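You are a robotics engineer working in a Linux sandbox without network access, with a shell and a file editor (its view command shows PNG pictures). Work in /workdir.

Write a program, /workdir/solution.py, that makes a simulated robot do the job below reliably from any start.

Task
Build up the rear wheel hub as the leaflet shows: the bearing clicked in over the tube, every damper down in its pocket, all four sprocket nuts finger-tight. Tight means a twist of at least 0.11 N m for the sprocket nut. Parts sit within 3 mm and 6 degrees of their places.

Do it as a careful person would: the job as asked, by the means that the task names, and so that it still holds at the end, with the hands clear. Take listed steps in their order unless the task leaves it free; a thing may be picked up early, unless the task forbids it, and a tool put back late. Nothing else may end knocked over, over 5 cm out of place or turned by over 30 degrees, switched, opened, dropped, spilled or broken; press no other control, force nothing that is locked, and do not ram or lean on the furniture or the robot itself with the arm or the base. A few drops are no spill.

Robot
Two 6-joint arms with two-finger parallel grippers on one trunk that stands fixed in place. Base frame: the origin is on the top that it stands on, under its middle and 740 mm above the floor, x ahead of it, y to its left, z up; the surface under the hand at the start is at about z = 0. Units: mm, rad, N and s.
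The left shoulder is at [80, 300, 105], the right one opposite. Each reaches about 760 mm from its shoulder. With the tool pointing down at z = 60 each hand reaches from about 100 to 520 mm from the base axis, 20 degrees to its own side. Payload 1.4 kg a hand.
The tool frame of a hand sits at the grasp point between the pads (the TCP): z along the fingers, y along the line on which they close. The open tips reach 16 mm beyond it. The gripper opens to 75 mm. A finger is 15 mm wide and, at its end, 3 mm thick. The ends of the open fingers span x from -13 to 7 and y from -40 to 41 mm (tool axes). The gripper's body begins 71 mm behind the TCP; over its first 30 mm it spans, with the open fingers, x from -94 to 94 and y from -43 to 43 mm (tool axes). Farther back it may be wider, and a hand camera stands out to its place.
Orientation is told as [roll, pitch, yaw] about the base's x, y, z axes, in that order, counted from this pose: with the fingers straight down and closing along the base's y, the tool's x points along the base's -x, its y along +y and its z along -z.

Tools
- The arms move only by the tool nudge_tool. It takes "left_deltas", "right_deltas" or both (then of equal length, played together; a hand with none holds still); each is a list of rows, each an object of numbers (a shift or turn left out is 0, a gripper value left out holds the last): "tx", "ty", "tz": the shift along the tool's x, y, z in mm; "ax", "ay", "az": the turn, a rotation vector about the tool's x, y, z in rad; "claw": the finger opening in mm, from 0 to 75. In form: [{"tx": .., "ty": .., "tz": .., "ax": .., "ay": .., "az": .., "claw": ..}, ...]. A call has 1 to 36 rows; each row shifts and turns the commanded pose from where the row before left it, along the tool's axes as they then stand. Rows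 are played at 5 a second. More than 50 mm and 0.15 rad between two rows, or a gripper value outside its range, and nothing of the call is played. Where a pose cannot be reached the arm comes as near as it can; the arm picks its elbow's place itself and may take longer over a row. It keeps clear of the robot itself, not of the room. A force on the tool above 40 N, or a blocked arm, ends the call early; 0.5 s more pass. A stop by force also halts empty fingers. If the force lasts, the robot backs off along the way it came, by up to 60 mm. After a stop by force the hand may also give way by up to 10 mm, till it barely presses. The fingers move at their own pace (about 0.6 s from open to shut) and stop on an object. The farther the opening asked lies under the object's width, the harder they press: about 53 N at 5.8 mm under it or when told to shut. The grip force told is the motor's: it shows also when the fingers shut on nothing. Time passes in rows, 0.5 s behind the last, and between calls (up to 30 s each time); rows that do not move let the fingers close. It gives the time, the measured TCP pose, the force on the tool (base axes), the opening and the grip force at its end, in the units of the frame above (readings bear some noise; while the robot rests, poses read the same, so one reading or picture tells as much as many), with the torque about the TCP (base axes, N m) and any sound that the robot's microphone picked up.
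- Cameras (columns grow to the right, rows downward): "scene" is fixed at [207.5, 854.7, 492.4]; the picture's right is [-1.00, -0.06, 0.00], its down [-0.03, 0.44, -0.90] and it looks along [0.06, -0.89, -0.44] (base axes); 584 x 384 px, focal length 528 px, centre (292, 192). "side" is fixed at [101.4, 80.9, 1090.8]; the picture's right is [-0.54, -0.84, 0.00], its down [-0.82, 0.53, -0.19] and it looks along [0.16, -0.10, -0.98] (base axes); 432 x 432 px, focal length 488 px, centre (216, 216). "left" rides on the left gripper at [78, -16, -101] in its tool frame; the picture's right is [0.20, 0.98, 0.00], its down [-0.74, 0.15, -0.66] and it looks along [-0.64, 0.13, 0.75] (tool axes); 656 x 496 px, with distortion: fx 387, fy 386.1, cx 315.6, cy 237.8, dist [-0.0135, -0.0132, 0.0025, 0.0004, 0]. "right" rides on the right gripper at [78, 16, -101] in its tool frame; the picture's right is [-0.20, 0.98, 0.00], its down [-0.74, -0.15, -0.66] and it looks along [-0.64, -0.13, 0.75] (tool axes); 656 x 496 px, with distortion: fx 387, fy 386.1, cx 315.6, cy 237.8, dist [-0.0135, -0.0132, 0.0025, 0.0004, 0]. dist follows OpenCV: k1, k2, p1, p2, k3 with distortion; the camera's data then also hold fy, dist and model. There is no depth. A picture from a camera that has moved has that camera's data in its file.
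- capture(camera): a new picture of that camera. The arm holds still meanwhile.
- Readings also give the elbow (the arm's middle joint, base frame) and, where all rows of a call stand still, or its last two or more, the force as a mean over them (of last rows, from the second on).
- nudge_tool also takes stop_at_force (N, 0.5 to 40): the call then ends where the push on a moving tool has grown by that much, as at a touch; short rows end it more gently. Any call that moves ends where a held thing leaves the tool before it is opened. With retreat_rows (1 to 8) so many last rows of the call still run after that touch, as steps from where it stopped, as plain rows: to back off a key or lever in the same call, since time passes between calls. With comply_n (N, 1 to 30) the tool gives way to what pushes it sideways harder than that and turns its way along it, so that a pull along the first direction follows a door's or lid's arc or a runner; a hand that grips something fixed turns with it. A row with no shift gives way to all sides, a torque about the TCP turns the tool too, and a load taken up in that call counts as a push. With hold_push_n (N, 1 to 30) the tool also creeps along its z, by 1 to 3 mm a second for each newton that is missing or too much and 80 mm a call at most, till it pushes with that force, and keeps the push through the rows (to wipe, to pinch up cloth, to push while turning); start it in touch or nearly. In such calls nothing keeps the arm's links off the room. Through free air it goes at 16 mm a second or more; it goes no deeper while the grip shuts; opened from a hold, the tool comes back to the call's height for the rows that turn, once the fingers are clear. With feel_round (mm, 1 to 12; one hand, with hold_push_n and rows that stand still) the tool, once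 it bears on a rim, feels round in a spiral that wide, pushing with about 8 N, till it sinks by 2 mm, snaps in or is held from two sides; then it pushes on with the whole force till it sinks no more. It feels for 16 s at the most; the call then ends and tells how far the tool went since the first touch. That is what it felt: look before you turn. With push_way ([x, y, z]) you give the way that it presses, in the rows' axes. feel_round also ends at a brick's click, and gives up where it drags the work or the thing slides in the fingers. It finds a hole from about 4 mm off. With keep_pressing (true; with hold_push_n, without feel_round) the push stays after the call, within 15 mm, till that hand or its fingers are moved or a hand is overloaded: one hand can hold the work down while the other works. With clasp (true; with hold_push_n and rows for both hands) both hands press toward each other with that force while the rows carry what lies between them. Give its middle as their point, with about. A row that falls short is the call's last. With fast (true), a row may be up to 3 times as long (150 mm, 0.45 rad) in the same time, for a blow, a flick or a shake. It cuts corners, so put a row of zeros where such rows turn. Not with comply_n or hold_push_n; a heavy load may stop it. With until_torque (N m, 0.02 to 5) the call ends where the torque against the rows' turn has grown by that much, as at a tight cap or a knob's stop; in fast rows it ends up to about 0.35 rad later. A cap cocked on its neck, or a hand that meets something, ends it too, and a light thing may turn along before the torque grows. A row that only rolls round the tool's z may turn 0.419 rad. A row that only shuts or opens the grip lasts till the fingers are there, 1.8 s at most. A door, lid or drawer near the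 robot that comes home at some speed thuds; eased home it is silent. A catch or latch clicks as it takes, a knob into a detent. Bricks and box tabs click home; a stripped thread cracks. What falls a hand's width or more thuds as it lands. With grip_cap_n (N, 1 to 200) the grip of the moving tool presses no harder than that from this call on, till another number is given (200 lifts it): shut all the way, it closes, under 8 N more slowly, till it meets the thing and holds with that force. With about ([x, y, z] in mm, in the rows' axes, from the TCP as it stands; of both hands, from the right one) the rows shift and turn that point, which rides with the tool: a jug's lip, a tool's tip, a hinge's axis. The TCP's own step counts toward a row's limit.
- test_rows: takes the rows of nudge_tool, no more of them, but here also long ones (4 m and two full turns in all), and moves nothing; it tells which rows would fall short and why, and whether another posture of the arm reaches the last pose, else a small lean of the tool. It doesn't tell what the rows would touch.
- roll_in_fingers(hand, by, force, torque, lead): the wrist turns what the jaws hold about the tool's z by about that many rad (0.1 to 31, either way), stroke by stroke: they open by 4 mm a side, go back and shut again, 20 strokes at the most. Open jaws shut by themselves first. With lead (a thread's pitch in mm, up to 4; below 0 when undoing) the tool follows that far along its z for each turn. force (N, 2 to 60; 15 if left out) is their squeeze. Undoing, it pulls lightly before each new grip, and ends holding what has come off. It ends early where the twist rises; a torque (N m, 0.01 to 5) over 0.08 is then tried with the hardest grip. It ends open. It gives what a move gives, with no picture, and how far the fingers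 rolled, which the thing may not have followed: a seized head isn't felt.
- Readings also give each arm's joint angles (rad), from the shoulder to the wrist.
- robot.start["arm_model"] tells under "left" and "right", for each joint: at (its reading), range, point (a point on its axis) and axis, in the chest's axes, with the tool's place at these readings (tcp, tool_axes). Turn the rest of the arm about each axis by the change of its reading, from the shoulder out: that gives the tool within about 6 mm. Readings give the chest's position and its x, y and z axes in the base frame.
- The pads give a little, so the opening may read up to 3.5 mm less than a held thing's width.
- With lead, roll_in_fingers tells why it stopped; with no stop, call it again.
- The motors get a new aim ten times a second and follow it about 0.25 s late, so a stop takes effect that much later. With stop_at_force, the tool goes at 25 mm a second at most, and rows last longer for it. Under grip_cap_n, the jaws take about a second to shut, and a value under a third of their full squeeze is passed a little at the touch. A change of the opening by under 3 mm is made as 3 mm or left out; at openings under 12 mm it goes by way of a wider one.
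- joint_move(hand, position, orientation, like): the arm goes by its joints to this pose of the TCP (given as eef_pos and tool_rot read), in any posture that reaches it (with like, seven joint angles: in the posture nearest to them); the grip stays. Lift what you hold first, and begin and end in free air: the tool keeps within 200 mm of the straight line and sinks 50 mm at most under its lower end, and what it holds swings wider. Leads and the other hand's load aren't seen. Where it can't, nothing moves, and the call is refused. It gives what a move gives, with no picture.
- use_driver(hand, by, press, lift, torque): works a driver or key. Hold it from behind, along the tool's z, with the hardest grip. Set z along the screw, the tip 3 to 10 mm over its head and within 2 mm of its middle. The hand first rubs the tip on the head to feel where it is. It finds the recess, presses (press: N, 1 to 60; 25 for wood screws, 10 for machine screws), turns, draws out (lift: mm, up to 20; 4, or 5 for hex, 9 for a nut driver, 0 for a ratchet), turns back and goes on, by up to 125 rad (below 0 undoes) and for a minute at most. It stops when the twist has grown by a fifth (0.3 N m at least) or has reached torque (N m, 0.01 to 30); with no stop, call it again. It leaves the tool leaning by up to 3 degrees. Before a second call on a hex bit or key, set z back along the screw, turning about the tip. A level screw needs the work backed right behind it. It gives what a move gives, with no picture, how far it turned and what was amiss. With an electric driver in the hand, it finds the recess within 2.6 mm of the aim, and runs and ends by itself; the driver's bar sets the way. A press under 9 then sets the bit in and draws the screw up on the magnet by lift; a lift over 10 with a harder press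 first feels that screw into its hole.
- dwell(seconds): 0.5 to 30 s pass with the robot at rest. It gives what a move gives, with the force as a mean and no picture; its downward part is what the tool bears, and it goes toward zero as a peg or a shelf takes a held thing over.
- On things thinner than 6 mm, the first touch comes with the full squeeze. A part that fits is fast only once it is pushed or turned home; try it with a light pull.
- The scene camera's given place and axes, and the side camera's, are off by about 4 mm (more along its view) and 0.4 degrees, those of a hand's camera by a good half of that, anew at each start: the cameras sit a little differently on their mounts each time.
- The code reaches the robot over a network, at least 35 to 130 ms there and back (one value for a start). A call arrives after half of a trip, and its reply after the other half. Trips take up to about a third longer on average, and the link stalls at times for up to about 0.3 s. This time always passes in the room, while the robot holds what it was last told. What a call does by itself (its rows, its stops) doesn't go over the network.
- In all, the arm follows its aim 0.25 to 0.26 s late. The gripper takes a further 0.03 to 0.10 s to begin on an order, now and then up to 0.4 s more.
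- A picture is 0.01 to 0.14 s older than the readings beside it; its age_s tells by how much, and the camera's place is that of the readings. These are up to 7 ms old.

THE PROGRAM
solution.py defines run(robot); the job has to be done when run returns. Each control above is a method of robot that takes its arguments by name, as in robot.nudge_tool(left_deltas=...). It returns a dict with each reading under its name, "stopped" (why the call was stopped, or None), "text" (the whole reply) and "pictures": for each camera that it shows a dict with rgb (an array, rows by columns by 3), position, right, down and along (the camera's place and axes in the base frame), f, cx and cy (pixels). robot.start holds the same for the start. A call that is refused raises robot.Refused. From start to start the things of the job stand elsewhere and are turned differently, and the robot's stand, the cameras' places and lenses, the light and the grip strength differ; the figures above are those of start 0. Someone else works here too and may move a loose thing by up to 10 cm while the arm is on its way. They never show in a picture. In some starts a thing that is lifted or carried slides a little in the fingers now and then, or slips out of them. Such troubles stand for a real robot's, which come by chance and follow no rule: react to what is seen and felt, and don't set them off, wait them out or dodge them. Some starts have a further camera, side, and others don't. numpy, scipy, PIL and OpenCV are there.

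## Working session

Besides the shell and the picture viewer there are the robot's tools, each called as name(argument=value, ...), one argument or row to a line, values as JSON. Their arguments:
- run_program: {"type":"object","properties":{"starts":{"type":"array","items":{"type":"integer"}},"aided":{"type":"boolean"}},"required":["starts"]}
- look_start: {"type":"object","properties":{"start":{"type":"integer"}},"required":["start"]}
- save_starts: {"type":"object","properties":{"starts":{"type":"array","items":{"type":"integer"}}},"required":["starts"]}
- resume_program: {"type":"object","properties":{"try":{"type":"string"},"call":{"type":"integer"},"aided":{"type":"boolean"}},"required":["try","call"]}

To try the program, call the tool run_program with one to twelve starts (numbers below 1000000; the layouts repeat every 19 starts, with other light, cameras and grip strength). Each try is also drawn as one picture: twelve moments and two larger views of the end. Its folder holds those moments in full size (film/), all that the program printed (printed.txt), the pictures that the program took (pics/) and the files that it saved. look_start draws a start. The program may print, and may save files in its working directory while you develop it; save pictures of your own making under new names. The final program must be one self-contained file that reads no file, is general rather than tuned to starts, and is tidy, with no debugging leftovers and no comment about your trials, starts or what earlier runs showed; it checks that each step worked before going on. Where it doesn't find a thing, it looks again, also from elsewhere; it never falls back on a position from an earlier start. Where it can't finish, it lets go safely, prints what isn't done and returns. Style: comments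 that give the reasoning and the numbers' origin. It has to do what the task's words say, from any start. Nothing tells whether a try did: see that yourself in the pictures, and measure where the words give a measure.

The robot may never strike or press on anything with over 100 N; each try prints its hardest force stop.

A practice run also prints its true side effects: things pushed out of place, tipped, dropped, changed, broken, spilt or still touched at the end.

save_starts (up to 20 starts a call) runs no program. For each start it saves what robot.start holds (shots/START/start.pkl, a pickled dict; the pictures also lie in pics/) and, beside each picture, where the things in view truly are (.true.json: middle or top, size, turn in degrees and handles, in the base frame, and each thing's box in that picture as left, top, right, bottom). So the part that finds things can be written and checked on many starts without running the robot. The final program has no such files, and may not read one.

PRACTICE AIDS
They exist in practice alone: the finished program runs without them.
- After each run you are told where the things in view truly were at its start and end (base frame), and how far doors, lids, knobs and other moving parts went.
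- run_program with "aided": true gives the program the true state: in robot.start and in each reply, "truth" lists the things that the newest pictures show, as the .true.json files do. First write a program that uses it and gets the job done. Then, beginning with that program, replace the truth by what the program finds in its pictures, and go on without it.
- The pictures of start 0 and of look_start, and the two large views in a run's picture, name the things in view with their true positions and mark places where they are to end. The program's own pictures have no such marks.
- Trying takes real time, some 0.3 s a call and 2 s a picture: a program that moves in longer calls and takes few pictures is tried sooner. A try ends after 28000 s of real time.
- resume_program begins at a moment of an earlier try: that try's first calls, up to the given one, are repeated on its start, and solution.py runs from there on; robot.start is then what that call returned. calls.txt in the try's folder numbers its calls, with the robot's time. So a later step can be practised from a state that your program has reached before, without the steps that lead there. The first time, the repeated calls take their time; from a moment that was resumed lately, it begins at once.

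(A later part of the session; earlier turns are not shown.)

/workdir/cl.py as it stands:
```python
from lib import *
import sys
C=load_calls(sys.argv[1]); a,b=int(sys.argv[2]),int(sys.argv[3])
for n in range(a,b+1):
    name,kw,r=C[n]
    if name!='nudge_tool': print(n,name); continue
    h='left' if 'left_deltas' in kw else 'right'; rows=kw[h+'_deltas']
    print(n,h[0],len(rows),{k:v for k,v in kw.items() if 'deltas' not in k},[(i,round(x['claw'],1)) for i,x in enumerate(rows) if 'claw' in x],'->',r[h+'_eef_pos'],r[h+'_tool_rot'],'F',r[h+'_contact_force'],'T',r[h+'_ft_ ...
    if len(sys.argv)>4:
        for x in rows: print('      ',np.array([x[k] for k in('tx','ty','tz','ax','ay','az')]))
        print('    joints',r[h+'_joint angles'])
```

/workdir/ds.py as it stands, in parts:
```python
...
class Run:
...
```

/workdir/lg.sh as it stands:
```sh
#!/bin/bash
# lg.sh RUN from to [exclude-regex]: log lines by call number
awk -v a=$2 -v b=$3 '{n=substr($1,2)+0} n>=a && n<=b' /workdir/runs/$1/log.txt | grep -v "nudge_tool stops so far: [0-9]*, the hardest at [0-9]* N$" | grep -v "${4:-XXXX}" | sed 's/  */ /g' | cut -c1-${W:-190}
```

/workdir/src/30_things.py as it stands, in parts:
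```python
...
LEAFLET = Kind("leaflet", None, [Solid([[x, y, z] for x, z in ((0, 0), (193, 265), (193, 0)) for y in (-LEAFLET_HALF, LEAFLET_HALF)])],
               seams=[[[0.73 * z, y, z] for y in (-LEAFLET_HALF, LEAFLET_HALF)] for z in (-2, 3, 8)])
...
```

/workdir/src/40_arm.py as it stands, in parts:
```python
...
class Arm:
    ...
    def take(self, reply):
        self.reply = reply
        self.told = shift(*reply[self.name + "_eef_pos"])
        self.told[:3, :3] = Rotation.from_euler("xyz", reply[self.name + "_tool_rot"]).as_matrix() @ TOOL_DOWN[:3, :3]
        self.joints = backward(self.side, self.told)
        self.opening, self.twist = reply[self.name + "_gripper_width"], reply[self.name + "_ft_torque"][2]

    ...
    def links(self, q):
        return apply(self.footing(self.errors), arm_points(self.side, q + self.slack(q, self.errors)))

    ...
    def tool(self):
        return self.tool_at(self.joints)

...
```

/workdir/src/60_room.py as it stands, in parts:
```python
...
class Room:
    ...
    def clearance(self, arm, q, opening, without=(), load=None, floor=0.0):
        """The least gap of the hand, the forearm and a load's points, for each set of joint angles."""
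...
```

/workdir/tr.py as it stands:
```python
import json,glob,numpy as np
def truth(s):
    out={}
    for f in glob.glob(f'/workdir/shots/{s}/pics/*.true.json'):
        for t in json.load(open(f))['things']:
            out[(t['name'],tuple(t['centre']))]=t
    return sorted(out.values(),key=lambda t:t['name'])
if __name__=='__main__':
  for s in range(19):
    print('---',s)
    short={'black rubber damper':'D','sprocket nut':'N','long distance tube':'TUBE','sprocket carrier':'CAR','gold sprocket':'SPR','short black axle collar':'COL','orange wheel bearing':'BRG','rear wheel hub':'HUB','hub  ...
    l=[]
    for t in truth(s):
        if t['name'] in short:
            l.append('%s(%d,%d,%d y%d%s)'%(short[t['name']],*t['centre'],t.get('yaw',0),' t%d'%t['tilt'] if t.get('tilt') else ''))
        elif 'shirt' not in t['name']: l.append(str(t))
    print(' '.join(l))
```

```bash
cd /workdir && cat ds.py t26.py t24.py lib.py dev/record.py build.py
```

```text
# dev: perception data set from recorded runs
from lib import *
import lib, re, os
from tr import truth as layout_truth
RUNS=['007_start%d'%s for s in (23,24,25,26,27,29,31,34,35,37)]+['035_start%d'%s for s in (38,41,47,49)]+['036_start%d'%s for s in (42,44,48,56,57)]
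KN={k.name:k for k in RESTS}
class Run:
    def __init__(s,name):
        s.name=name; s.start=int(name.split('start')[1]); s.R=R=Replay(name); s.arms={k:Arm(R,k) for k in ('left','right')}
        f=f'/workdir/runs/{name}/cal2.pkl'
        if not os.path.exists(f):
            if name.startswith('007'):
                arms,views,L,T,W=calibrated(s.start); lf=find_leaflet(views,L[BOARD]); L[LEAFLET]=lf; arms={a.name:a for a in arms}
            else:
                job=ck(name+'/survey'); arms={a.name:a for a in job.arms}; L={t.kind:t for t in job.room.things}
            pickle.dump(({k:(a.errors,a.fingers) for k,a in arms.items()},{k.name:L[k].pose for k in (BOARD,HUB,CARRIER,SPROCKET,LEAFLET) if L.get(k)}),open(f,'wb'))
        A,P=pickle.load(open(f,'rb'))
        for k,a in s.arms.items(): a.errors,a.fingers=A[k]
        s.L={k:Thing(k,P[k.name]) for k in (BOARD,HUB,CARRIER,SPROCKET,LEAFLET) if k.name in P}
        s.board=s.L[BOARD]; tr=layout_truth(s.start%19); b=[t for t in tr if 'board' in t['name']][0]['centre']; W=s.board.pose@shift(-b[0],-b[1],0)
        s.T=[(KN[NAMES[t['name']]],apply(W,t['centre']),t['tilt']) for t in tr if NAMES.get(t['name']) in KN]
        s.room=room=Room(); room.things+=list(s.L.values())+[Thing(BARS,shift(*place(s.L[SPROCKET].pose)[:2],BOARD_TOP)@turn(Z,yaw_of(s.board.pose)))]
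        room.board,room.base,room.assembly,room.mat=s.board,s.L[HUB],[s.L[HUB]],Thing(MAT,shift(*place(s.L[HUB].pose)[:2])@turn(Z,yaw_of(s.board.pose))); room.things.append(room.mat)
        s.caps=[n for n,c in enumerate(R.calls) if c[0]=='capture']
        lg=f'/workdir/runs/{name}/log.txt'; s.log=open(lg).read().split('\n') if os.path.exists(lg) else []
    def view(s,n):
        name,kw,r=s.R.calls[n]; a=s.arms[kw['camera']]; p=r['pictures'][a.name]
        a.opening=next((c[2][a.name+'_gripper_width'] for c in s.R.calls[n::-1] if isinstance(c[2],dict) and a.name+'_gripper_width' in c[2]))
        a.joints=backward(a.side,camera_pose(p)@inverse(a.mount)); v=HandView(a,p); v.n=n; return v
    def survey(s): return [s.view(n) for n in s.caps[:14]]
    def lines(s,pat): return [(int(l[1:].split()[0]),l) for l in s.log if re.search(pat,l)]
    def nearest(s,p,kind=None):
        return min((t for t in s.T if kind is None or t[0] is kind),key=lambda t:np.linalg.norm(t[1]-p))
def crop(v,things,point,half=40,size=240,label='',gm=0.75):
    px=v.pixels(np.array(point,float)); sc=size/(2*half*v.focal[0]/np.linalg.norm(place(v.pose)-point))
    M=np.array([[sc,0,size/2-sc*px[0]],[0,sc,size/2-sc*px[1]]]); im=cv2.warpAffine((255*(v.rgb[:,:,::-1]/255)**gm).astype(np.uint8),M,(size,size),flags=cv2.INTER_CUBIC)
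    for t in things:
        E=carried(t.pose,v.edges_of(t.kind.shape,t.pose))
        for u in (v.pixels(E[:,:3])@M[:,:2].T+M[:,2]) if len(E) else []: cv2.circle(im,(int(u[0]*16),int(u[1]*16)),10,(0,0,255),-1,cv2.LINE_AA,4)
    im=np.ascontiguousarray(im[::-1,::-1])
    for i,l in enumerate(label.split('\n')): cv2.putText(im,l,(2,11+12*i),0,.38,(0,255,255),1,cv2.LINE_AA)
    return im
def sheet(ims,cols=6,out='/workdir/v/a.png'):
    ims=list(ims); ims+=[ims[0]*0]*(-len(ims)%cols); cv2.imwrite(out,np.vstack([np.hstack(ims[i:i+cols]) for i in range(0,len(ims),cols)]))
def quiet(): lib.note=lambda *a: None
# candidates at all odd spots of the surveys
from ds import *
import sys
quiet(); cv2.setNumThreads(1)
for name in RUNS[int(sys.argv[1])::2]:
    r=Run(name); V=[v.behind(r.room.things) for v in r.survey()]; t0=time.time(); spots=[]; tried=[]; out=[]
    for v in V:
        for size,point,darkness in odd_spots(v,r.board,r.room.mat.pose):
            room=v.shows(point+ring_points(28,0,8)).mean(); spots.append((min(size,.6)*room**2/np.linalg.norm(place(v.pose)-point),v,point,darkness,size))
    for merit,v,point,darkness,size in sorted(spots,key=lambda s:-s[0]):
        d=dict(n=v.n,point=point,size=size,darkness=darkness,merit=merit,S=None,hidden=not v.shows(point[None],6.0,True)[0]); out.append(d)
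        if sum(np.linalg.norm(point-o)<18 for o in tried)>1 or d['hidden']: continue
        tried.append(point)
        S=sightings_at(v,point,[k for k in RESTS if darkness>.2 or not k.shape.dark],r.board,False)
        d['S']=[(s.kind.name,s.pose,s.flat,s.score,s.contrast) for s in S]
    pickle.dump(out,open(f'/workdir/runs/{name}/cands.pkl','wb')); print(name,len(spots),len(tried),round(time.time()-t0),flush=True)
# near looks: full search at the pixel of the true part nearest to the look
from ds import *
import sys
quiet(); ims=[]
CASES={'036_start42':[272,279,283,179],'036_start44':[698,707,909,924,1171],'036_start48':[203,268,303,310,372,437,444],'036_start56':[174,318,322,328,336],'036_start57':[112,308]}
for name,ns in CASES.items():
    r=Run(name)
    for n in ns:
        kind=KN[[l for m,l in r.lines(' see ') if m==n][0].split()[3]]
        v=r.view(n).behind(r.room.things); k,p,tilt=r.nearest(apply(v.tool,[0,0,55]),kind); t=time.time()
        S=sightings_at(v,p+[3,-3,0],[kind],r.board,False); S=sorted(filter(None,[polished(x,[v],r.board) for x in S[:2]]),key=lambda x:-x.score)+S
        if not S: print(name,n,'none'); continue
        s=S[0]; txt='%s %d %s t%d/%d\ne%.1f s%d c%.2f'%(name[-2:],n,kind.name,tilt_of(s.pose)/DEG,tilt,np.linalg.norm(s.middle-p),s.score,s.contrast)
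        print(txt.replace('\n',' '),(s.middle-p).round(1),[(int(tilt_of(x.pose)/DEG),int(x.score)) for x in S[1:]],round(time.time()-t,1),flush=True); ims.append(crop(v,[s],s.middle,label=txt,half=45 if kind is DAMPER else 25))
sheet(ims,6)
# dev: loads all src parts into this namespace
import glob,pickle,json,time
for _f in sorted(glob.glob('/workdir/src/[1-9]*.py')): exec(compile(open(_f).read(),_f,'exec'))
np.set_printoptions(suppress=True,linewidth=200,precision=2)
from mont import mont
def tool_of(p,R):
    T=shift(*p); T[:3,:3]=R; return T
def dots(v,edges,sc=2,col=(0,255,0),im=None,gm=1):
    if im is None: im=cv2.resize((255*(v.rgb[:,:,::-1]/255)**gm).astype(np.uint8),None,fx=sc,fy=sc,interpolation=cv2.INTER_CUBIC)
    if len(edges):
      for u in (v.pixels(edges[:,:3])+.5)*sc-.5:
        if abs(u).max()<5000: cv2.circle(im,(int(round(u[0]*16)),int(round(u[1]*16))),12,col,-1,cv2.LINE_AA,4)
    return im
def overlay(v,shape,pose,sc=2,col=(0,255,0),im=None,gm=1): return dots(v,carried(pose,v.edges_of(shape,pose)),sc,col,im,gm)
def around(v,im,p,sc,half):
    u=(v.pixels(np.array(p,float))*sc).astype(int); h=int(half*sc); b=cv2.copyMakeBorder(im,3000,3000,3000,3000,0) if (u<h).any() or u[0]+h>im.shape[1] or u[1]+h>im.shape[0] else None
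    if b is not None: u=np.clip(u,-2000,3000)+3000; im=b
    return im[u[1]-h:u[1]+h,u[0]-h:u[0]+h].copy()
def shape_ba(make,g0,items,spread,reaches,gsd):
    """items: list of [views, pose, expected]; refines shared shape parameters g and poses"""
    g=np.array(g0,float); P6=np.diag(np.array(spread,float)**-2.)
    for reach in reaches:
        H=np.diag(np.array(gsd,float)**-2.); b=H@(g-g0); keep=[]; shares=[]
        for it in items:
            views,pose,exp=it[:3]; A=P6.copy(); bx=P6@difference(pose,exp); B=np.zeros((6,len(g)))
            for v in views:
                full=make(g,v); eye=apply(inverse(pose),place(v.pose)); E=v.edges_of(full,pose)
                if len(E)<3: continue
                d=np.linalg.norm(E[:,None,:3]-full.edges[None,:,:3],axis=2) if len(full.inner)==0 else np.linalg.norm(E[:,None,:3]-np.vstack([full.edges,full.inner])[None,:,:3],axis=2)
                idx=d.argmin(1); ok=d.min(1)<1e-6; E=E[ok]; idx=idx[ok]
                px,n,found=v.match(carried(pose,E),reach); f=Fit.__new__(Fit); f.pose=pose
                e,J=f.linearised(v,E[found,:3],px[found],n[found]); w=1/(1+(e/max(.5,reach/4))**2); shares.append(np.exp(-e**2).sum()/len(E))
                Jg=[]
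                for j in range(len(g)):
                    s2=make(g+np.eye(len(g))[j]*.01,v); Jg.append((f.linearised(v,np.vstack([s2.edges,s2.inner])[idx][found,:3],px[found],n[found])[0]-e)/.01)
                Jg=np.array(Jg).T; A+=J.T@(J*w[:,None]); bx+=J.T@(w*e); B+=J.T@(Jg*w[:,None]); H+=Jg.T@(Jg*w[:,None]); b+=Jg.T@(w*e)
            Ai=np.linalg.inv(A); H-=B.T@Ai@B; b-=B.T@Ai@bx; keep.append((Ai,B,bx))
        dg=-np.linalg.solve(H,b); g=g+dg
        for it,(Ai,B,bx) in zip(items,keep): it[1]=moved(it[1],-Ai@(bx+B@dg))
    print('share',np.mean(shares).round(2),np.min(shares).round(2),g)
    return g
def load_calls(folder):
    out=[]; f=open(f'/workdir/runs/{folder}/calls.pkl','rb')
    while True:
        try: n,kw,r=pickle.load(f)
        except EOFError: return out
        if isinstance(r,dict) and r.get('pictures'):
            for p in r['pictures'].values(): p['rgb']=cv2.imdecode(p['rgb'],1)
        out.append((n,kw,r))
class EndOfReplay(BaseException): pass
class Replay:
    """plays back a recorded run; strict=False ignores differing arguments"""
    class Refused(Exception): pass
    def __init__(s,folder,strict=False):
        s.calls=load_calls(folder); s.start=s.calls[0][2]; s.n=0; s.strict=strict
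    def __getattr__(s,name):
        def call(**kw):
            if s.n+1>=len(s.calls) or s.calls[s.n+1][0]!=name: raise EndOfReplay(s.n)
            s.n+=1; r=s.calls[s.n][2]
            if isinstance(r,str): raise s.Refused(r)
            return r
        return call
def survey_views(folder):
    R=Replay(folder); arms={k:Arm(R,k) for k in ('left','right')}; views=[]; truth={}
    for n,kw,r in R.calls:
        for t in (r.get('truth') or []) if isinstance(r,dict) else []: truth[(t['name'],tuple(t['centre']))]=t
        if n=='capture':
            a=arms[kw['camera']]; R.calls[R.n+1:R.n+1]=[]; p=r['pictures'][a.name]
            a.joints=backward(a.side,camera_pose(p)@inverse(a.mount)); views.append(HandView(a,p))
    return R,list(arms.values()),views,list(truth.values())
def note(*a): print(*a)
NAMES={'black rubber damper':'damper','sprocket nut':'nut','long distance tube':'tube','sprocket carrier':'carrier','gold sprocket':'sprocket','short black axle collar':'collar','orange wheel bearing':'bearing','rear wheel hub':'hub','hub parts board':'board'}
def calibrated(s):
    R,arms,views,truth=survey_views(f'007_start{s}')
    A,P=pickle.load(open(f'/workdir/runs/007_start{s}/cal.pkl','rb'))
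    for a,(e,f) in zip(arms,A): a.errors,a.fingers=e,f
    L={k:Thing(k,P[k.name]) for k in (BOARD,HUB,CARRIER,SPROCKET)}
    b=[t for t in truth if 'board' in t['name']][0]['centre']; W=L[BOARD].pose@shift(-b[0],-b[1],0)
    T=[(NAMES[t['name']],apply(W,t['centre']),t) for t in truth if NAMES.get(t['name']) in ('damper','nut','tube','collar','bearing')]
    for v in views: v.behind([L[HUB],L[CARRIER],L[SPROCKET]])
    return arms,views,L,T,W
def bench_for(s):
    """room with the parts found in a recorded survey (cached)"""
    import os
    arms,views,L,T,W=calibrated(s); board=L[BOARD]; room=Room()
    room.things+=[board,L[HUB],L[CARRIER],L[SPROCKET],find_leaflet(views,board)]
    f=f'/workdir/runs/007_start{s}/parts.pkl'
    if not os.path.exists(f):
        F=find_parts(views,views,board,L[HUB].pose,room.besides(board),[TUBE,BEARING,COLLAR]+[DAMPER,NUT]*4)
        pickle.dump([(p.kind.name,p.pose) for p in F],open(f,'wb'))
    K={k.name:k for k in RESTS}; parts=[Thing(K[n],p) for n,p in pickle.load(open(f,'rb'))]
    room.things+=parts; room.board,room.base,room.assembly=board,L[HUB],[L[HUB]]
    room.things.append(Thing(BARS,shift(*place(L[SPROCKET].pose)[:2],BOARD_TOP)))
    return arms,room,L,parts
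_note=note
exec(open('/workdir/dev/record.py').read())
def ck(path,cls=None): return _load('/workdir/runs/'+path+'.ck',None,cls or Job)
def recorded(folder,want=lambda d:True):
    """(record, View) for the views that collect.py stored"""
    C=load_calls(folder); D=pickle.load(open(f'/workdir/runs/{folder}/views.pkl','rb')); K={k.name:k for k in (*RESTS,HUB,CARRIER,SPROCKET,WHEEL,BOARD,BARS,LEAFLET,STAND)}
    for d in D:
        if want(d):
            v=View(C[d['n']][2]['pictures'][d['arm']],d['cam'],[(finger_solids(d['opening']),d['tool'])]); v.tool=d['tool']; d['K']=K[d['kind']]; d['things']=[Thing(K[n],p) for n,p in d['others']]
            yield d,v


# ---- development only: records every call and reply
import pickle as _pickle, sys as _sys, time as _time, traceback as _traceback, io as _io, os as _os
_run = run
class _Recorder:
    def __init__(s, robot):
        s.robot, s.Refused, s.start = robot, robot.Refused, robot.start
        s.file = open('calls.pkl', 'wb'); s.n = 0; s.t0, s.troubles = _time.time(), 0; s.dump('start', {}, robot.start)
    def dump(s, name, kw, r):
        if isinstance(r, dict) and r.get('pictures'):
            r = dict(r, pictures={k: dict(p, rgb=cv2.imencode('.png', p['rgb'])[1]) for k, p in r['pictures'].items() if k in ('left', 'right')})
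        _pickle.dump((name, kw, r), s.file); s.file.flush()
    def __getattr__(s, name):
        def call(**kw):
            if _time.time() - s.t0 > 4500 or s.troubles > 7: raise RuntimeError('watchdog')
            s.n += 1
            try: r = getattr(s.robot, name)(**kw)
            except s.Refused as e:
                s.dump(name, kw, 'REFUSED ' + str(e)); raise
            s.dump(name, kw, r)
            extra = [l for l in r['text'].split('\n') if l and not l.startswith(('left_', 'right_', 'chest', 'time_s', 'every row', 'left joints', 'right joints', 'stops so far'))]
            if extra and name not in ('capture',): note('    >', name, ' / '.join(extra)[:400])
            return r
        return call
class _P(_pickle.Pickler):
    def persistent_id(s, o):
        if isinstance(o, Kind): return ('kind', o.name)
        if isinstance(o, Seat): return ('seat', [k.name for k, v in SEATS.items() if v is o][0])
        if type(o).__name__ in ('_Recorder', 'Replay'): return ('robot', 0)
        if isinstance(o, type) and globals().get(o.__name__) is o and o.__module__ == Kind.__module__: return ('class', o.__name__)
        if isinstance(o, HandView):
            return ('view', o.arm.name, o.joints, o.finger_solids, dict(o.picture, rgb=cv2.imencode('.png', o.picture['rgb'])[1].tobytes()), id(o))
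def _save(job, name):
    with open(name + '.ck', 'wb') as f: _P(f).dump((_rec.n, job.__dict__))
    note('checkpoint', name)
def _load(path, robot, cls):
    views = {}
    class U(_pickle.Unpickler):
        def persistent_load(s, p):
            if p[0] == 'kind': return globals()[p[1].upper()]
            if p[0] == 'robot': return robot
            if p[0] == 'seat': return SEATS[globals()[p[1].upper()]]
            if p[0] == 'class': return globals()[p[1]]
            if p[5] not in views:
                v = HandView.__new__(HandView); pic = dict(p[4], rgb=cv2.imdecode(np.frombuffer(p[4]['rgb'], np.uint8), 1))
                View.__init__(v, pic, None); v.arm, v.joints, v.finger_solids, v.picture = p[1], p[2], p[3], pic; views[p[5]] = v
            return views[p[5]]
    n, d = U(open(path, 'rb')).load(); job = cls.__new__(cls); job.__dict__.update(d)
    if robot is not None: robot.n = n
    for v in views.values(): v.arm = [a for a in job.arms if a.name == v.arm][0]; v.behind([])
    return job
_shots = {}
def _view(view, *things):
    sc = 2; key = _rec.n
    im = _shots.get(key)
    if im is None: _shots.clear(); im = _shots[key] = cv2.resize(view.rgb[:, :, ::-1], None, fx=sc, fy=sc, interpolation=cv2.INTER_CUBIC)
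    for thing in things:
        E = carried(thing.pose, view.edges_of(thing.kind.shape, thing.pose))
        for u in (view.pixels(E[:, :3]) + .5) * sc - .5 if len(E) else []:
            cv2.circle(im, (int(u[0] * 16), int(u[1] * 16)), 14, (0, 0, 255) if thing.kind in RESTS else (0, 255, 0), -1, cv2.LINE_AA, 4)
    cv2.imwrite('o%04d.jpg' % key, im[:780][::-1, ::-1], [cv2.IMWRITE_JPEG_QUALITY, 80])
def run(robot):
    global note, _rec
    _rec = rec = _Recorder(robot); log = open('log.txt', 'w'); t0 = _time.time()
    np.set_printoptions(suppress=True, linewidth=250, precision=2, legacy='1.25')
    def note(*a):
        if str(a[0]) == 'view': return _view(*a[1:])
        if str(a[0]) == 'TROUBLE': rec.troubles += 1
        if str(a[0]) == 'save': rec.troubles = 0; return _save(*a[1:])
        print('[%d %ds]' % (rec.n, _time.time() - t0), *[round(x, 2) if isinstance(x, float) else x for x in a], file=log, flush=True)
    try: _run(rec)
    except Exception:
        note(_traceback.format_exc()); print(_traceback.format_exc()[-120:])
    note('end')
import glob,sys,re
parts=[open(f).read().rstrip('\n') for f in sorted(glob.glob('/workdir/src/[0-9]*.py'))]
s='\n\n\n'.join(parts)+'\n'
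if 'final' in sys.argv:
    s=re.sub(r'(?m)^ *note\(.*\)\n','',s)
else:
    for f in sys.argv[1:]: s+='\n\n'+open(f).read()
    s+=open('/workdir/dev/record.py').read()
open('/workdir/solution.py','w').write(s)
compile(s,'solution.py','exec')
```

```bash
cd /workdir && cat v/c0.txt v/c1.txt; grep -h "    > " runs/03[56]_*/log.txt | sed 's/^\[[0-9]* [0-9]*s\] *//' | sed 's/[-0-9.]\+/N/g' | sort | uniq -c | sort -rn | head -40; echo; grep -h "nut depth" runs/036_*/log.txt | awk '{print $8, $9}' | sort -n | head -30 | tr '\n' ';'
```

```text
007_start23 113 50 64
007_start25 138 58 80
007_start27 105 45 49
007_start31 133 60 81
007_start35 106 52 82
007_start24 118 53 94
007_start26 116 54 62
007_start29 108 51 67
007_start34 114 50 93
    154 > nudge_tool stops so far: N, the hardest at N N
     38 > nudge_tool stopped in row N (left hand): the torque grew by the amount asked; the commanded pose is now the measured one
     15 > nudge_tool stops so far: N, the hardest at N N / stopped in row N (left hand): the force on the tool passed its limit at N N (the readings are from after the stop); the commanded pose is now the measured one
      9 > nudge_tool heard: snap
      6 > nudge_tool stopped in row N (right hand): the torque grew by the amount asked; the commanded pose is now the measured one
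      3 > nudge_tool stops so far: N, the hardest at N N / stopped in row N (right hand): the force on the tool passed its limit at N N (the readings are from after the stop); the commanded pose is now the measured one
      2 > nudge_tool the right forearm leant on something, up to N N
      1 > nudge_tool stopped in row N (left hand): the held thing left the tool; the commanded pose is now the measured one
      1 > nudge_tool right hand out of reach, approached as far as the arm can: row N (row N: the arm can't take that pose from this posture; short by N mm and N rad)
      1 > nudge_tool right hand out of reach, approached as far as the arm can: row N (row N: joint N at its end (N is at the shoulder); short by N mm and N rad)
      1 > nudge_tool heard: thud / stopped in row N (left hand): the held thing left the tool; the commanded pose is now the measured one

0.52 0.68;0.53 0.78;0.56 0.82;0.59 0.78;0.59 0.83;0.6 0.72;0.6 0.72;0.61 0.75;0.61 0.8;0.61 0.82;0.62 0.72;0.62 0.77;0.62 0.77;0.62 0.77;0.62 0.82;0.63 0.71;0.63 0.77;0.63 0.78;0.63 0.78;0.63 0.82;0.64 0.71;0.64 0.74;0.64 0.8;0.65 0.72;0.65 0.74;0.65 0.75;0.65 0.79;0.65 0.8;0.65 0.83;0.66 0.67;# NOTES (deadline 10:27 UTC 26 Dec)
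```

```bash
cd /workdir && grep -n "leant\|left the tool\|passed its limit" runs/03[56]_*/log.txt | cut -c1-210; grep -c TROUBLE runs/036_*/log.txt; grep -h TROUBLE runs/036_*/log.txt | cut -c1-120
```

```text
runs/035_start41/log.txt:1052:[1211 5003s]     > nudge_tool stops so far: 1, the hardest at 42 N / stopped in row 2 (left hand): the force on the tool passed its limit at 42 N (the readings are from after the s
runs/035_start41/log.txt:1053:[1211 5003s] TROUBLE stopped in row 2 (left hand): the force on the tool passed its limit at 42 N (the readings are from after the stop); the commanded pose is now the measured one
runs/035_start41/log.txt:1058:[1216 5021s]     > nudge_tool stops so far: 2, the hardest at 46 N / stopped in row 2 (left hand): the force on the tool passed its limit at 46 N (the readings are from after the s
runs/035_start41/log.txt:1059:[1216 5021s] TROUBLE stopped in row 2 (left hand): the force on the tool passed its limit at 46 N (the readings are from after the stop); the commanded pose is now the measured one
runs/035_start41/log.txt:1064:[1221 5040s]     > nudge_tool stops so far: 3, the hardest at 47 N / stopped in row 2 (left hand): the force on the tool passed its limit at 47 N (the readings are from after the s
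runs/035_start41/log.txt:1065:[1221 5040s] TROUBLE stopped in row 2 (left hand): the force on the tool passed its limit at 47 N (the readings are from after the stop); the commanded pose is now the measured one
runs/035_start41/log.txt:1070:[1226 5062s]     > nudge_tool stops so far: 4, the hardest at 56 N / stopped in row 2 (left hand): the force on the tool passed its limit at 56 N (the readings are from after the s
runs/035_start41/log.txt:1071:[1226 5062s] TROUBLE stopped in row 2 (left hand): the force on the tool passed its limit at 56 N (the readings are from after the stop); the commanded pose is now the measured one
runs/035_start41/log.txt:1076:[1231 5077s]     > nudge_tool stops so far: 5, the hardest at 56 N / stopped in row 2 (left hand): the force on the tool passed its limit at 47 N (the readings are from after the s
runs/035_start41/log.txt:1077:[1231 5077s] TROUBLE stopped in row 2 (left hand): the force on the tool passed its limit at 47 N (the readings are from after the stop); the commanded pose is now the measured one
runs/035_start41/log.txt:1082:[1236 5095s]     > nudge_tool stops so far: 6, the hardest at 56 N / stopped in row 2 (left hand): the force on the tool passed its limit at 45 N (the readings are from after the s
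runs/035_start41/log.txt:1083:[1236 5095s] TROUBLE stopped in row 2 (left hand): the force on the tool passed its limit at 45 N (the readings are from after the stop); the commanded pose is now the measured one
runs/035_start41/log.txt:1088:[1241 5116s]     > nudge_tool stops so far: 7, the hardest at 56 N / stopped in row 2 (left hand): the force on the tool passed its limit at 41 N (the readings are from after the s
runs/035_start41/log.txt:1089:[1241 5116s] TROUBLE stopped in row 2 (left hand): the force on the tool passed its limit at 41 N (the readings are from after the stop); the commanded pose is now the measured one
runs/035_start41/log.txt:1094:[1246 5136s]     > nudge_tool stops so far: 8, the hardest at 56 N / stopped in row 2 (left hand): the force on the tool passed its limit at 46 N (the readings are from after the s
runs/035_start41/log.txt:1095:[1246 5136s] TROUBLE stopped in row 2 (left hand): the force on the tool passed its limit at 46 N (the readings are from after the stop); the commanded pose is now the measured one
runs/035_start41/log.txt:1100:[1251 5158s]     > nudge_tool stops so far: 9, the hardest at 56 N / stopped in row 2 (left hand): the force on the tool passed its limit at 46 N (the readings are from after the s
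runs/035_start41/log.txt:1101:[1251 5158s] TROUBLE stopped in row 2 (left hand): the force on the tool passed its limit at 46 N (the readings are from after the stop); the commanded pose is now the measured one
runs/035_start41/log.txt:1106:[1256 5179s]     > nudge_tool stops so far: 10, the hardest at 56 N / stopped in row 2 (left hand): the force on the tool passed its limit at 46 N (the readings are from after the 
runs/035_start41/log.txt:1107:[1256 5179s] TROUBLE stopped in row 2 (left hand): the force on the tool passed its limit at 46 N (the readings are from after the stop); the commanded pose is now the measured one
runs/035_start41/log.txt:1112:[1261 5200s]     > nudge_tool stops so far: 11, the hardest at 56 N / stopped in row 2 (left hand): the force on the tool passed its limit at 45 N (the readings are from after the 
runs/035_start41/log.txt:1113:[1261 5200s] TROUBLE stopped in row 2 (left hand): the force on the tool passed its limit at 45 N (the readings are from after the stop); the commanded pose is now the measured one
runs/035_start41/log.txt:1118:[1266 5219s]     > nudge_tool stops so far: 12, the hardest at 56 N / stopped in row 2 (left hand): the force on the tool passed its limit at 46 N (the readings are from after the 
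runs/035_start41/log.txt:1119:[1266 5219s] TROUBLE stopped in row 2 (left hand): the force on the tool passed its limit at 46 N (the readings are from after the stop); the commanded pose is now the measured one
runs/035_start41/log.txt:1124:[1271 5238s]     > nudge_tool stops so far: 13, the hardest at 56 N / stopped in row 2 (left hand): the force on the tool passed its limit at 42 N (the readings are from after the 
runs/035_start41/log.txt:1125:[1271 5238s] TROUBLE stopped in row 2 (left hand): the force on the tool passed its limit at 42 N (the readings are from after the stop); the commanded pose is now the measured one
runs/035_start41/log.txt:1130:[1276 5259s]     > nudge_tool stops so far: 14, the hardest at 56 N / stopped in row 2 (left hand): the force on the tool passed its limit at 53 N (the readings are from after the 
runs/035_start47/log.txt:77:[91 527s]     > nudge_tool heard: thud / stopped in row 6 (left hand): the held thing left the tool; the commanded pose is now the measured one
runs/035_start47/log.txt:78:[91 527s] TROUBLE stopped in row 6 (left hand): the held thing left the tool; the commanded pose is now the measured one
runs/035_start47/log.txt:360:[379 1347s]     > nudge_tool stops so far: 1, the hardest at 40 N / stopped in row 10 (left hand): the force on the tool passed its limit at 40 N (the readings are from after the st
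runs/035_start47/log.txt:361:[379 1347s] TROUBLE stopped in row 10 (left hand): the force on the tool passed its limit at 40 N (the readings are from after the stop); the commanded pose is now the measured one
runs/036_start42/log.txt:156:[229 804s]     > nudge_tool stops so far: 1, the hardest at 44 N / stopped in row 5 (right hand): the force on the tool passed its limit at 44 N (the readings are from after the sto
runs/036_start42/log.txt:157:[229 804s] TROUBLE stopped in row 5 (right hand): the force on the tool passed its limit at 44 N (the readings are from after the stop); the commanded pose is now the measured one
runs/036_start48/log.txt:239:[329 1423s]     > nudge_tool the right forearm leant on something, up to 9 N
runs/036_start48/log.txt:241:[332 1526s]     > nudge_tool the right forearm leant on something, up to 6 N
runs/036_start56/log.txt:725:[848 4124s]     > nudge_tool stops so far: 1, the hardest at 55 N / stopped in row 9 (right hand): the force on the tool passed its limit at 55 N (the readings are from after the st
runs/036_start56/log.txt:726:[848 4124s] TROUBLE stopped in row 9 (right hand): the force on the tool passed its limit at 55 N (the readings are from after the stop); the commanded pose is now the measured one
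runs/036_start56/log.txt:730:[852 4153s]     > nudge_tool stops so far: 2, the hardest at 56 N / stopped in row 5 (right hand): the force on the tool passed its limit at 56 N (the readings are from after the st
runs/036_start56/log.txt:731:[852 4153s] TROUBLE stopped in row 5 (right hand): the force on the tool passed its limit at 56 N (the readings are from after the stop); the commanded pose is now the measured one
runs/036_start57/log.txt:326:[432 1741s]     > nudge_tool stopped in row 11 (left hand): the held thing left the tool; the commanded pose is now the measured one
runs/036_start57/log.txt:327:[432 1741s] TROUBLE stopped in row 11 (left hand): the held thing left the tool; the commanded pose is now the measured one
runs/036_start42/log.txt:10
runs/036_start44/log.txt:14
runs/036_start48/log.txt:16
runs/036_start56/log.txt:18
runs/036_start57/log.txt:2
[225 787s] TROUBLE the damper has tipped in the fingers
[229 804s] TROUBLE stopped in row 5 (right hand): the force on the tool passed its limit at 44 N (the readings are from 
[272 895s] TROUBLE the damper isn't where it was
[279 979s] TROUBLE the damper lies otherwise than it seemed
[283 985s] TROUBLE the damper isn't where it was
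[309 1160s] TROUBLE the damper can't be reached as it seems to lie
[323 1327s] TROUBLE the damper can't be reached as it seems to lie
[329 1381s] TROUBLE the damper can't be reached as it seems to lie
[367 1678s] TROUBLE the damper can't be reached as it seems to lie
[432 2106s] TROUBLE the damper can't be reached as it seems to lie
[246 875s] TROUBLE the hub isn't where it was
[258 904s] TROUBLE the hub isn't where it was
[273 945s] TROUBLE the hub isn't where it was
[300 1006s] TROUBLE the hub isn't where it was
[312 1034s] TROUBLE the hub isn't where it was
[324 1064s] TROUBLE the hub isn't where it was
[363 1149s] TROUBLE the hub isn't where it was
[698 2826s] TROUBLE the nut isn't where it was
[707 2856s] TROUBLE the nut isn't where it was
[909 3515s] TROUBLE the nut isn't where it was
[915 3537s] TROUBLE the nut can't be reached as it seems to lie
[924 3575s] TROUBLE the nut isn't where it was
[1164 4439s] TROUBLE the nut can't be reached as it seems to lie
[1171 4471s] TROUBLE the nut isn't where it was
[100 761s] TROUBLE the tube isn't where it was
[128 861s] TROUBLE the tube isn't where it was
[137 904s] TROUBLE the tube isn't where it was
[146 934s] TROUBLE the tube isn't where it was
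[153 975s] TROUBLE the tube isn't where it was
[303 1301s] TROUBLE the damper isn't where it was
[310 1346s] TROUBLE the damper isn't where it was
[342 1627s] TROUBLE the damper isn't where it was
[372 1800s] TROUBLE the damper isn't where it was
[437 2204s] TROUBLE the damper isn't where it was
[490 2342s] TROUBLE the damper can't be reached as it seems to lie
[585 3372s] TROUBLE the damper can't be reached as it seems to lie
[617 3522s] TROUBLE the damper can't be reached as it seems to lie
[649 3887s] TROUBLE the damper can't be reached as it seems to lie
[653 3974s] TROUBLE the damper can't be reached as it seems to lie
[693 4442s] TROUBLE the damper can't be reached as it seems to lie
[180 814s] TROUBLE the fingers didn't close on the damper as they should
[181 820s] TROUBLE the right hand can't get there
[185 826s] TROUBLE the damper isn't where it was
[204 947s] TROUBLE the damper isn't where it was
[300 1391s] TROUBLE the damper can't be reached as it seems to lie
[306 1414s] TROUBLE the damper can't be reached as it seems to lie
[318 1569s] TROUBLE the damper lies otherwise than it seemed
[322 1577s] TROUBLE the damper lies otherwise than it seemed
[328 1592s] TROUBLE the damper lies otherwise than it seemed
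[329 1596s] TROUBLE the damper can't be reached as it seems to lie
[532 2417s] TROUBLE the nut has come off its stud
[551 2547s] TROUBLE the wheel isn't where it was
[649 3076s] TROUBLE the nut doesn't take the thread
[732 3543s] TROUBLE the nut doesn't take the thread
[839 4089s] TROUBLE the nut doesn't take the thread
[845 4101s] TROUBLE the right hand can't get there
[848 4124s] TROUBLE stopped in row 9 (right hand): the force on the tool passed its limit at 55 N (the readings are from
[852 4153s] TROUBLE stopped in row 5 (right hand): the force on the tool passed its limit at 56 N (the readings are from
[105 546s] TROUBLE the damper isn't where it was
[432 1741s] TROUBLE stopped in row 11 (left hand): the held thing left the tool; the commanded pose is now the measured 
```

```bash
cd /workdir && ./lg.sh 036_start57 420 445 | cut -c1-220; echo; ./lg.sh 036_start42 205 232 | cut -c1-220; echo; ./lg.sh 036_start48 310 335 | cut -c1-220; python3 cl.py 036_start48 327 333 | cut -c1-300
```

```text
[420 1641s] stroke 132 72 True 15.9 0.06
[421 1643s] base wheel 0.68 120 [-0.03 0.04 -0.45 2.83 1.2 0.78]
[421 1643s] nut depth 6.14 guess 6.05 0.64 0.71 15.9 0.06
[423 1665s] stroke 204 0 True 13.0 0.05
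[424 1666s] base wheel 0.67 121 [-0.01 0.01 -0.22 1.52 -0.03 0.89]
[424 1667s] nut depth 6.81 guess 6.85 0.71 0.72 13.0 0.05
[426 1688s] stroke 204 0 True 13.0 0.04
[427 1689s] base wheel 0.67 122 [-0.04 -0.01 0.23 0.8 0.23 1.31]
[427 1689s] nut depth 7.48 guess 7.52 0.66 0.74 13.0 0.04
[429 1714s] stroke 204 0 True 13.6 0.03
[430 1715s] base wheel 0.67 122 [ 0.01 -0. 0.21 0.07 0.25 0.97]
[430 1716s] nut depth 8.14 guess 8.19 0.67 0.73 13.6 0.03
[432 1741s] > nudge_tool stopped in row 11 (left hand): the held thing left the tool; the commanded pose is now the measured one
[432 1741s] TROUBLE stopped in row 11 (left hand): the held thing left the tool; the commanded pose is now the measured one
[434 1744s] base wheel 0.68 118 [-0.02 0.13 0.28 -2.13 -0.61 0.72]
[434 1744s] nut depth 8.44 guess 8.14 0.64 0.74 25.5 0.02
[436 1767s] stroke 204 3 True 12.5 0.03
[437 1768s] base wheel 0.7 126 [-0.08 0.12 -0.18 0.23 -0.31 0.69]
[437 1768s] nut depth 9.2 guess 9.16 0.61 0.8 12.5 0.03
[439 1788s] stroke 210 0 True 13.9 0.07
[440 1789s] base wheel 0.69 124 [-0.02 0.06 -0.04 -0.36 -0.05 0.62]
[440 1790s] nut depth 9.99 guess 9.93 0.73 0.81 13.9 0.07
[442 1812s] stroke 210 0 True 12.5 0.06
[443 1814s] base wheel 0.69 123 [-0.03 0.09 0.17 -0.02 0.24 0.77]
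[443 1814s] nut depth 10.79 guess 10.72 0.7 0.8 12.5 0.06
[445 1837s] stroke 210 3 True 13.9 0.04

[205 747s] base hub 0.82 119 [-0.07 -0.14 -0.26 0.71 -1.26 -1.47]
[205 747s] felt 0.47 right -4
[207 753s] checkpoint left9
[207 753s] PLAN damper [455. -75. 22.] 0 right lean 8 cost 3.17 True [-38. 0. 80.]
[210 760s] see damper 219 0.76 True True [-0.04 0.21 0.06 0.16 0.77 0.56] z 12.43
[216 767s] took damper 29.0 [ 0.17 -0.16 -0.07 -0.38 -0.13 0.06]
[218 771s] held damper 0.57 226 0.74 [-1.69 -0.66 -1.52 0.5 -0.23 1.07] 29.0
[218 771s] onward True 1.66 [-38. 0. 80.] 0
[221 777s] wide 0.52 146 0.62 -> 0.53 156 0.63
[221 777s] held damper 0.52 146 0.62 [-0.25 -0.42 0.09 -0.5 0.05 0.14] 29.0
[221 777s] base hub 0.79 117 [-0.02 -0.04 0.3 0.81 -0.63 -0. ]
[223 781s] wide 0.44 102 0.55 -> 0.44 117 0.57
[223 781s] held damper 0.44 102 0.55 [ 1.24 0.96 -0.25 1.34 -0.18 -0.17] 29.0
[223 781s] base hub 0.75 113 [-0.08 -0.02 -0.08 0.57 -0.34 0.06]
[223 781s] trim [-1.02 -0.01 1.36]
[225 787s] wide 0.34 57 0.49 -> 0.43 91 0.54
[225 787s] held damper 0.43 91 0.54 [ 1.03 -8.8 0.81 0.87 1.11 -2.1 ] 29.0
[225 787s] base hub 0.74 116 [-0.15 -0.1 0.05 -0.5 0.54 0.2 ]
[225 787s] stands [-8.99 -0.45 -0.57 -0.69 1.65 -7. ] lag -0.12 [0.4, 0.2, 1.6]
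[225 787s] TROUBLE the damper has tipped in the fingers
[227 798s] onward False inf [ 150. -120. 10.] 0
[229 804s] > nudge_tool stops so far: 1, the hardest at 44 N / stopped in row 5 (right hand): the force on the tool passed its limit at 44 N (the readings are from after the stop); the comma
[229 804s] TROUBLE stopped in row 5 (right hand): the force on the tool passed its limit at 44 N (the readings are from after the stop); the commanded pose is now the measured one
[231 814s] onward False inf [ 150. -120. 10.] 0

[310 1346s] see damper 52 0.48 False True [-0.1 -0.03 -0.1 -1.63 2.96 0.11] z 0.83
[310 1346s] TROUBLE the damper isn't where it was
[316 1358s] seek ['damper'] left [ 298. -176. 248.] []
[321 1387s] seek ['damper'] right [ 355. -310. 239.] []
[324 1408s] seek ['damper'] right [ 270. -306. 233.] []
[327 1417s] seek ['damper'] right [501. -65. 257.] []
[329 1423s] > nudge_tool the right forearm leant on something, up to 9 N
[330 1493s] seek ['damper'] right [ 493. -410. 272.] []
[332 1526s] > nudge_tool the right forearm leant on something, up to 6 N
[333 1528s] seek ['damper'] right [ 174. -119. 247.] []
327 capture
328 test_rows
329 r 10 {} [(6, 75.0)] -> [459.1, -391.9, 157.4] [-0.182, 0.555, -2.381] F [4.7, 2.8, 1.0] T [-0.02, 0.01, 0.01] w 75.0 0.0 
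330 capture
331 test_rows
332 r 16 {} [(12, 75.0)] -> [234.3, -163.1, 145.9] [0.007, 0.068, -0.435] F [0.9, 1.2, 0.6] T [0.01, -0.01, -0.05] w 75.0 0.1 
333 capture
```

```bash
cd /workdir && python3 cl.py 036_start42 226 232 | cut -c1-300; ls runs/036_start48 | head -20; ls runs/036_start48/film; python3 - <<'E'
from ds import *
r=Run('036_start48'); print(r.L[LEAFLET].pose.round(2))
a=r.arms['right']
for n in (326,329,332):
    rep=r.R.calls[n][2]; a.take(rep); print(n,a.joints.round(2),a.links(a.joints).round(), a.tool[:3,3].round(), r.room.clearance(a,a.joints[None],75))
E
python3 tr.py | grep -A25 -i "^10\b" | head -30 | cut -c1-250
```

```text
226 r 2 {} [(0, 0.0)] -> [277.3, -107.1, 99.4] [-0.082, 0.145, -1.38] F [0.4, -1.2, 1.5] T [-0.07, 0.03, 0.02] w 29.0 54.5 
227 r 4 {} [] -> [278.7, -107.3, 123.2] [-0.078, 0.146, -1.382] F [-0.7, -0.1, -1.7] T [0.03, 0.0, -0.02] w 29.0 54.0 
228 test_rows
229 r 6 {} [] -> [255.2, -111.6, 106.3] [0.016, 0.213, -1.203] F [-0.7, -3.4, 4.6] T [-0.04, -0.16, 0.04] w 28.7 54.3 stopped in row 5 (right hand): the force on the tool passed 
230 r 2 {} [(0, 0.0)] -> [255.1, -111.4, 106.4] [0.014, 0.213, -1.204] F [-0.3, -1.8, 4.7] T [-0.07, -0.09, 0.01] w 28.7 54.3 
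231 r 4 {} [] -> [251.8, -113.2, 126.7] [-0.009, 0.211, -1.208] F [0.7, -0.8, -1.6] T [0.0, -0.02, -0.01] w 28.7 53.9 
232 test_rows
cal2.pkl
calls.pkl
calls.txt
film
film.png
left10.ck
left11.ck
left12.ck
left8.ck
left9.ck
log.txt
o0035.jpg
o0038.jpg
o0043.jpg
o0048.jpg
o0053.jpg
o0058.jpg
o0061.jpg
o0066.jpg
o0069.jpg
00_0s.png
01_48s.png
02_125s.png
03_187s.png
04_296s.png
05_475s.png
06_773s.png
07_1034s.png
08_1305s.png
09_1561s.png
10_1958s.png
11_2361s.png
[[  1.    -0.02   0.   520.94]
 [  0.02   1.     0.   177.01]
 [  0.     0.     1.     0.  ]
 [  0.     0.     0.     1.  ]]
326 [ 0.24  0.61  1.03  1.4   0.24 -1.9 ] [[  74. -298.  108.]
 [ 219. -260.  324.]
 [ 460. -196.  365.]
 [ 469. -193.  291.]] [ 483. -111.  144.] [35.]
329 [-0.54  0.46  1.33  1.4   0.58 -1.77] [[  72. -313.  107.]
 [ 172. -375.  344.]
 [ 390. -501.  343.]
 [ 389. -498.  269.]] [ 457. -393.  155.] [35.]
332 [ 0.47 -0.07  1.82  1.42  0.06 -0.9 ] [[  72. -293.  108.]
 [  52. -303.  371.]
 [ 275. -185.  383.]
 [ 275. -185.  309.]] [ 232. -163.  147.] [35.]
```

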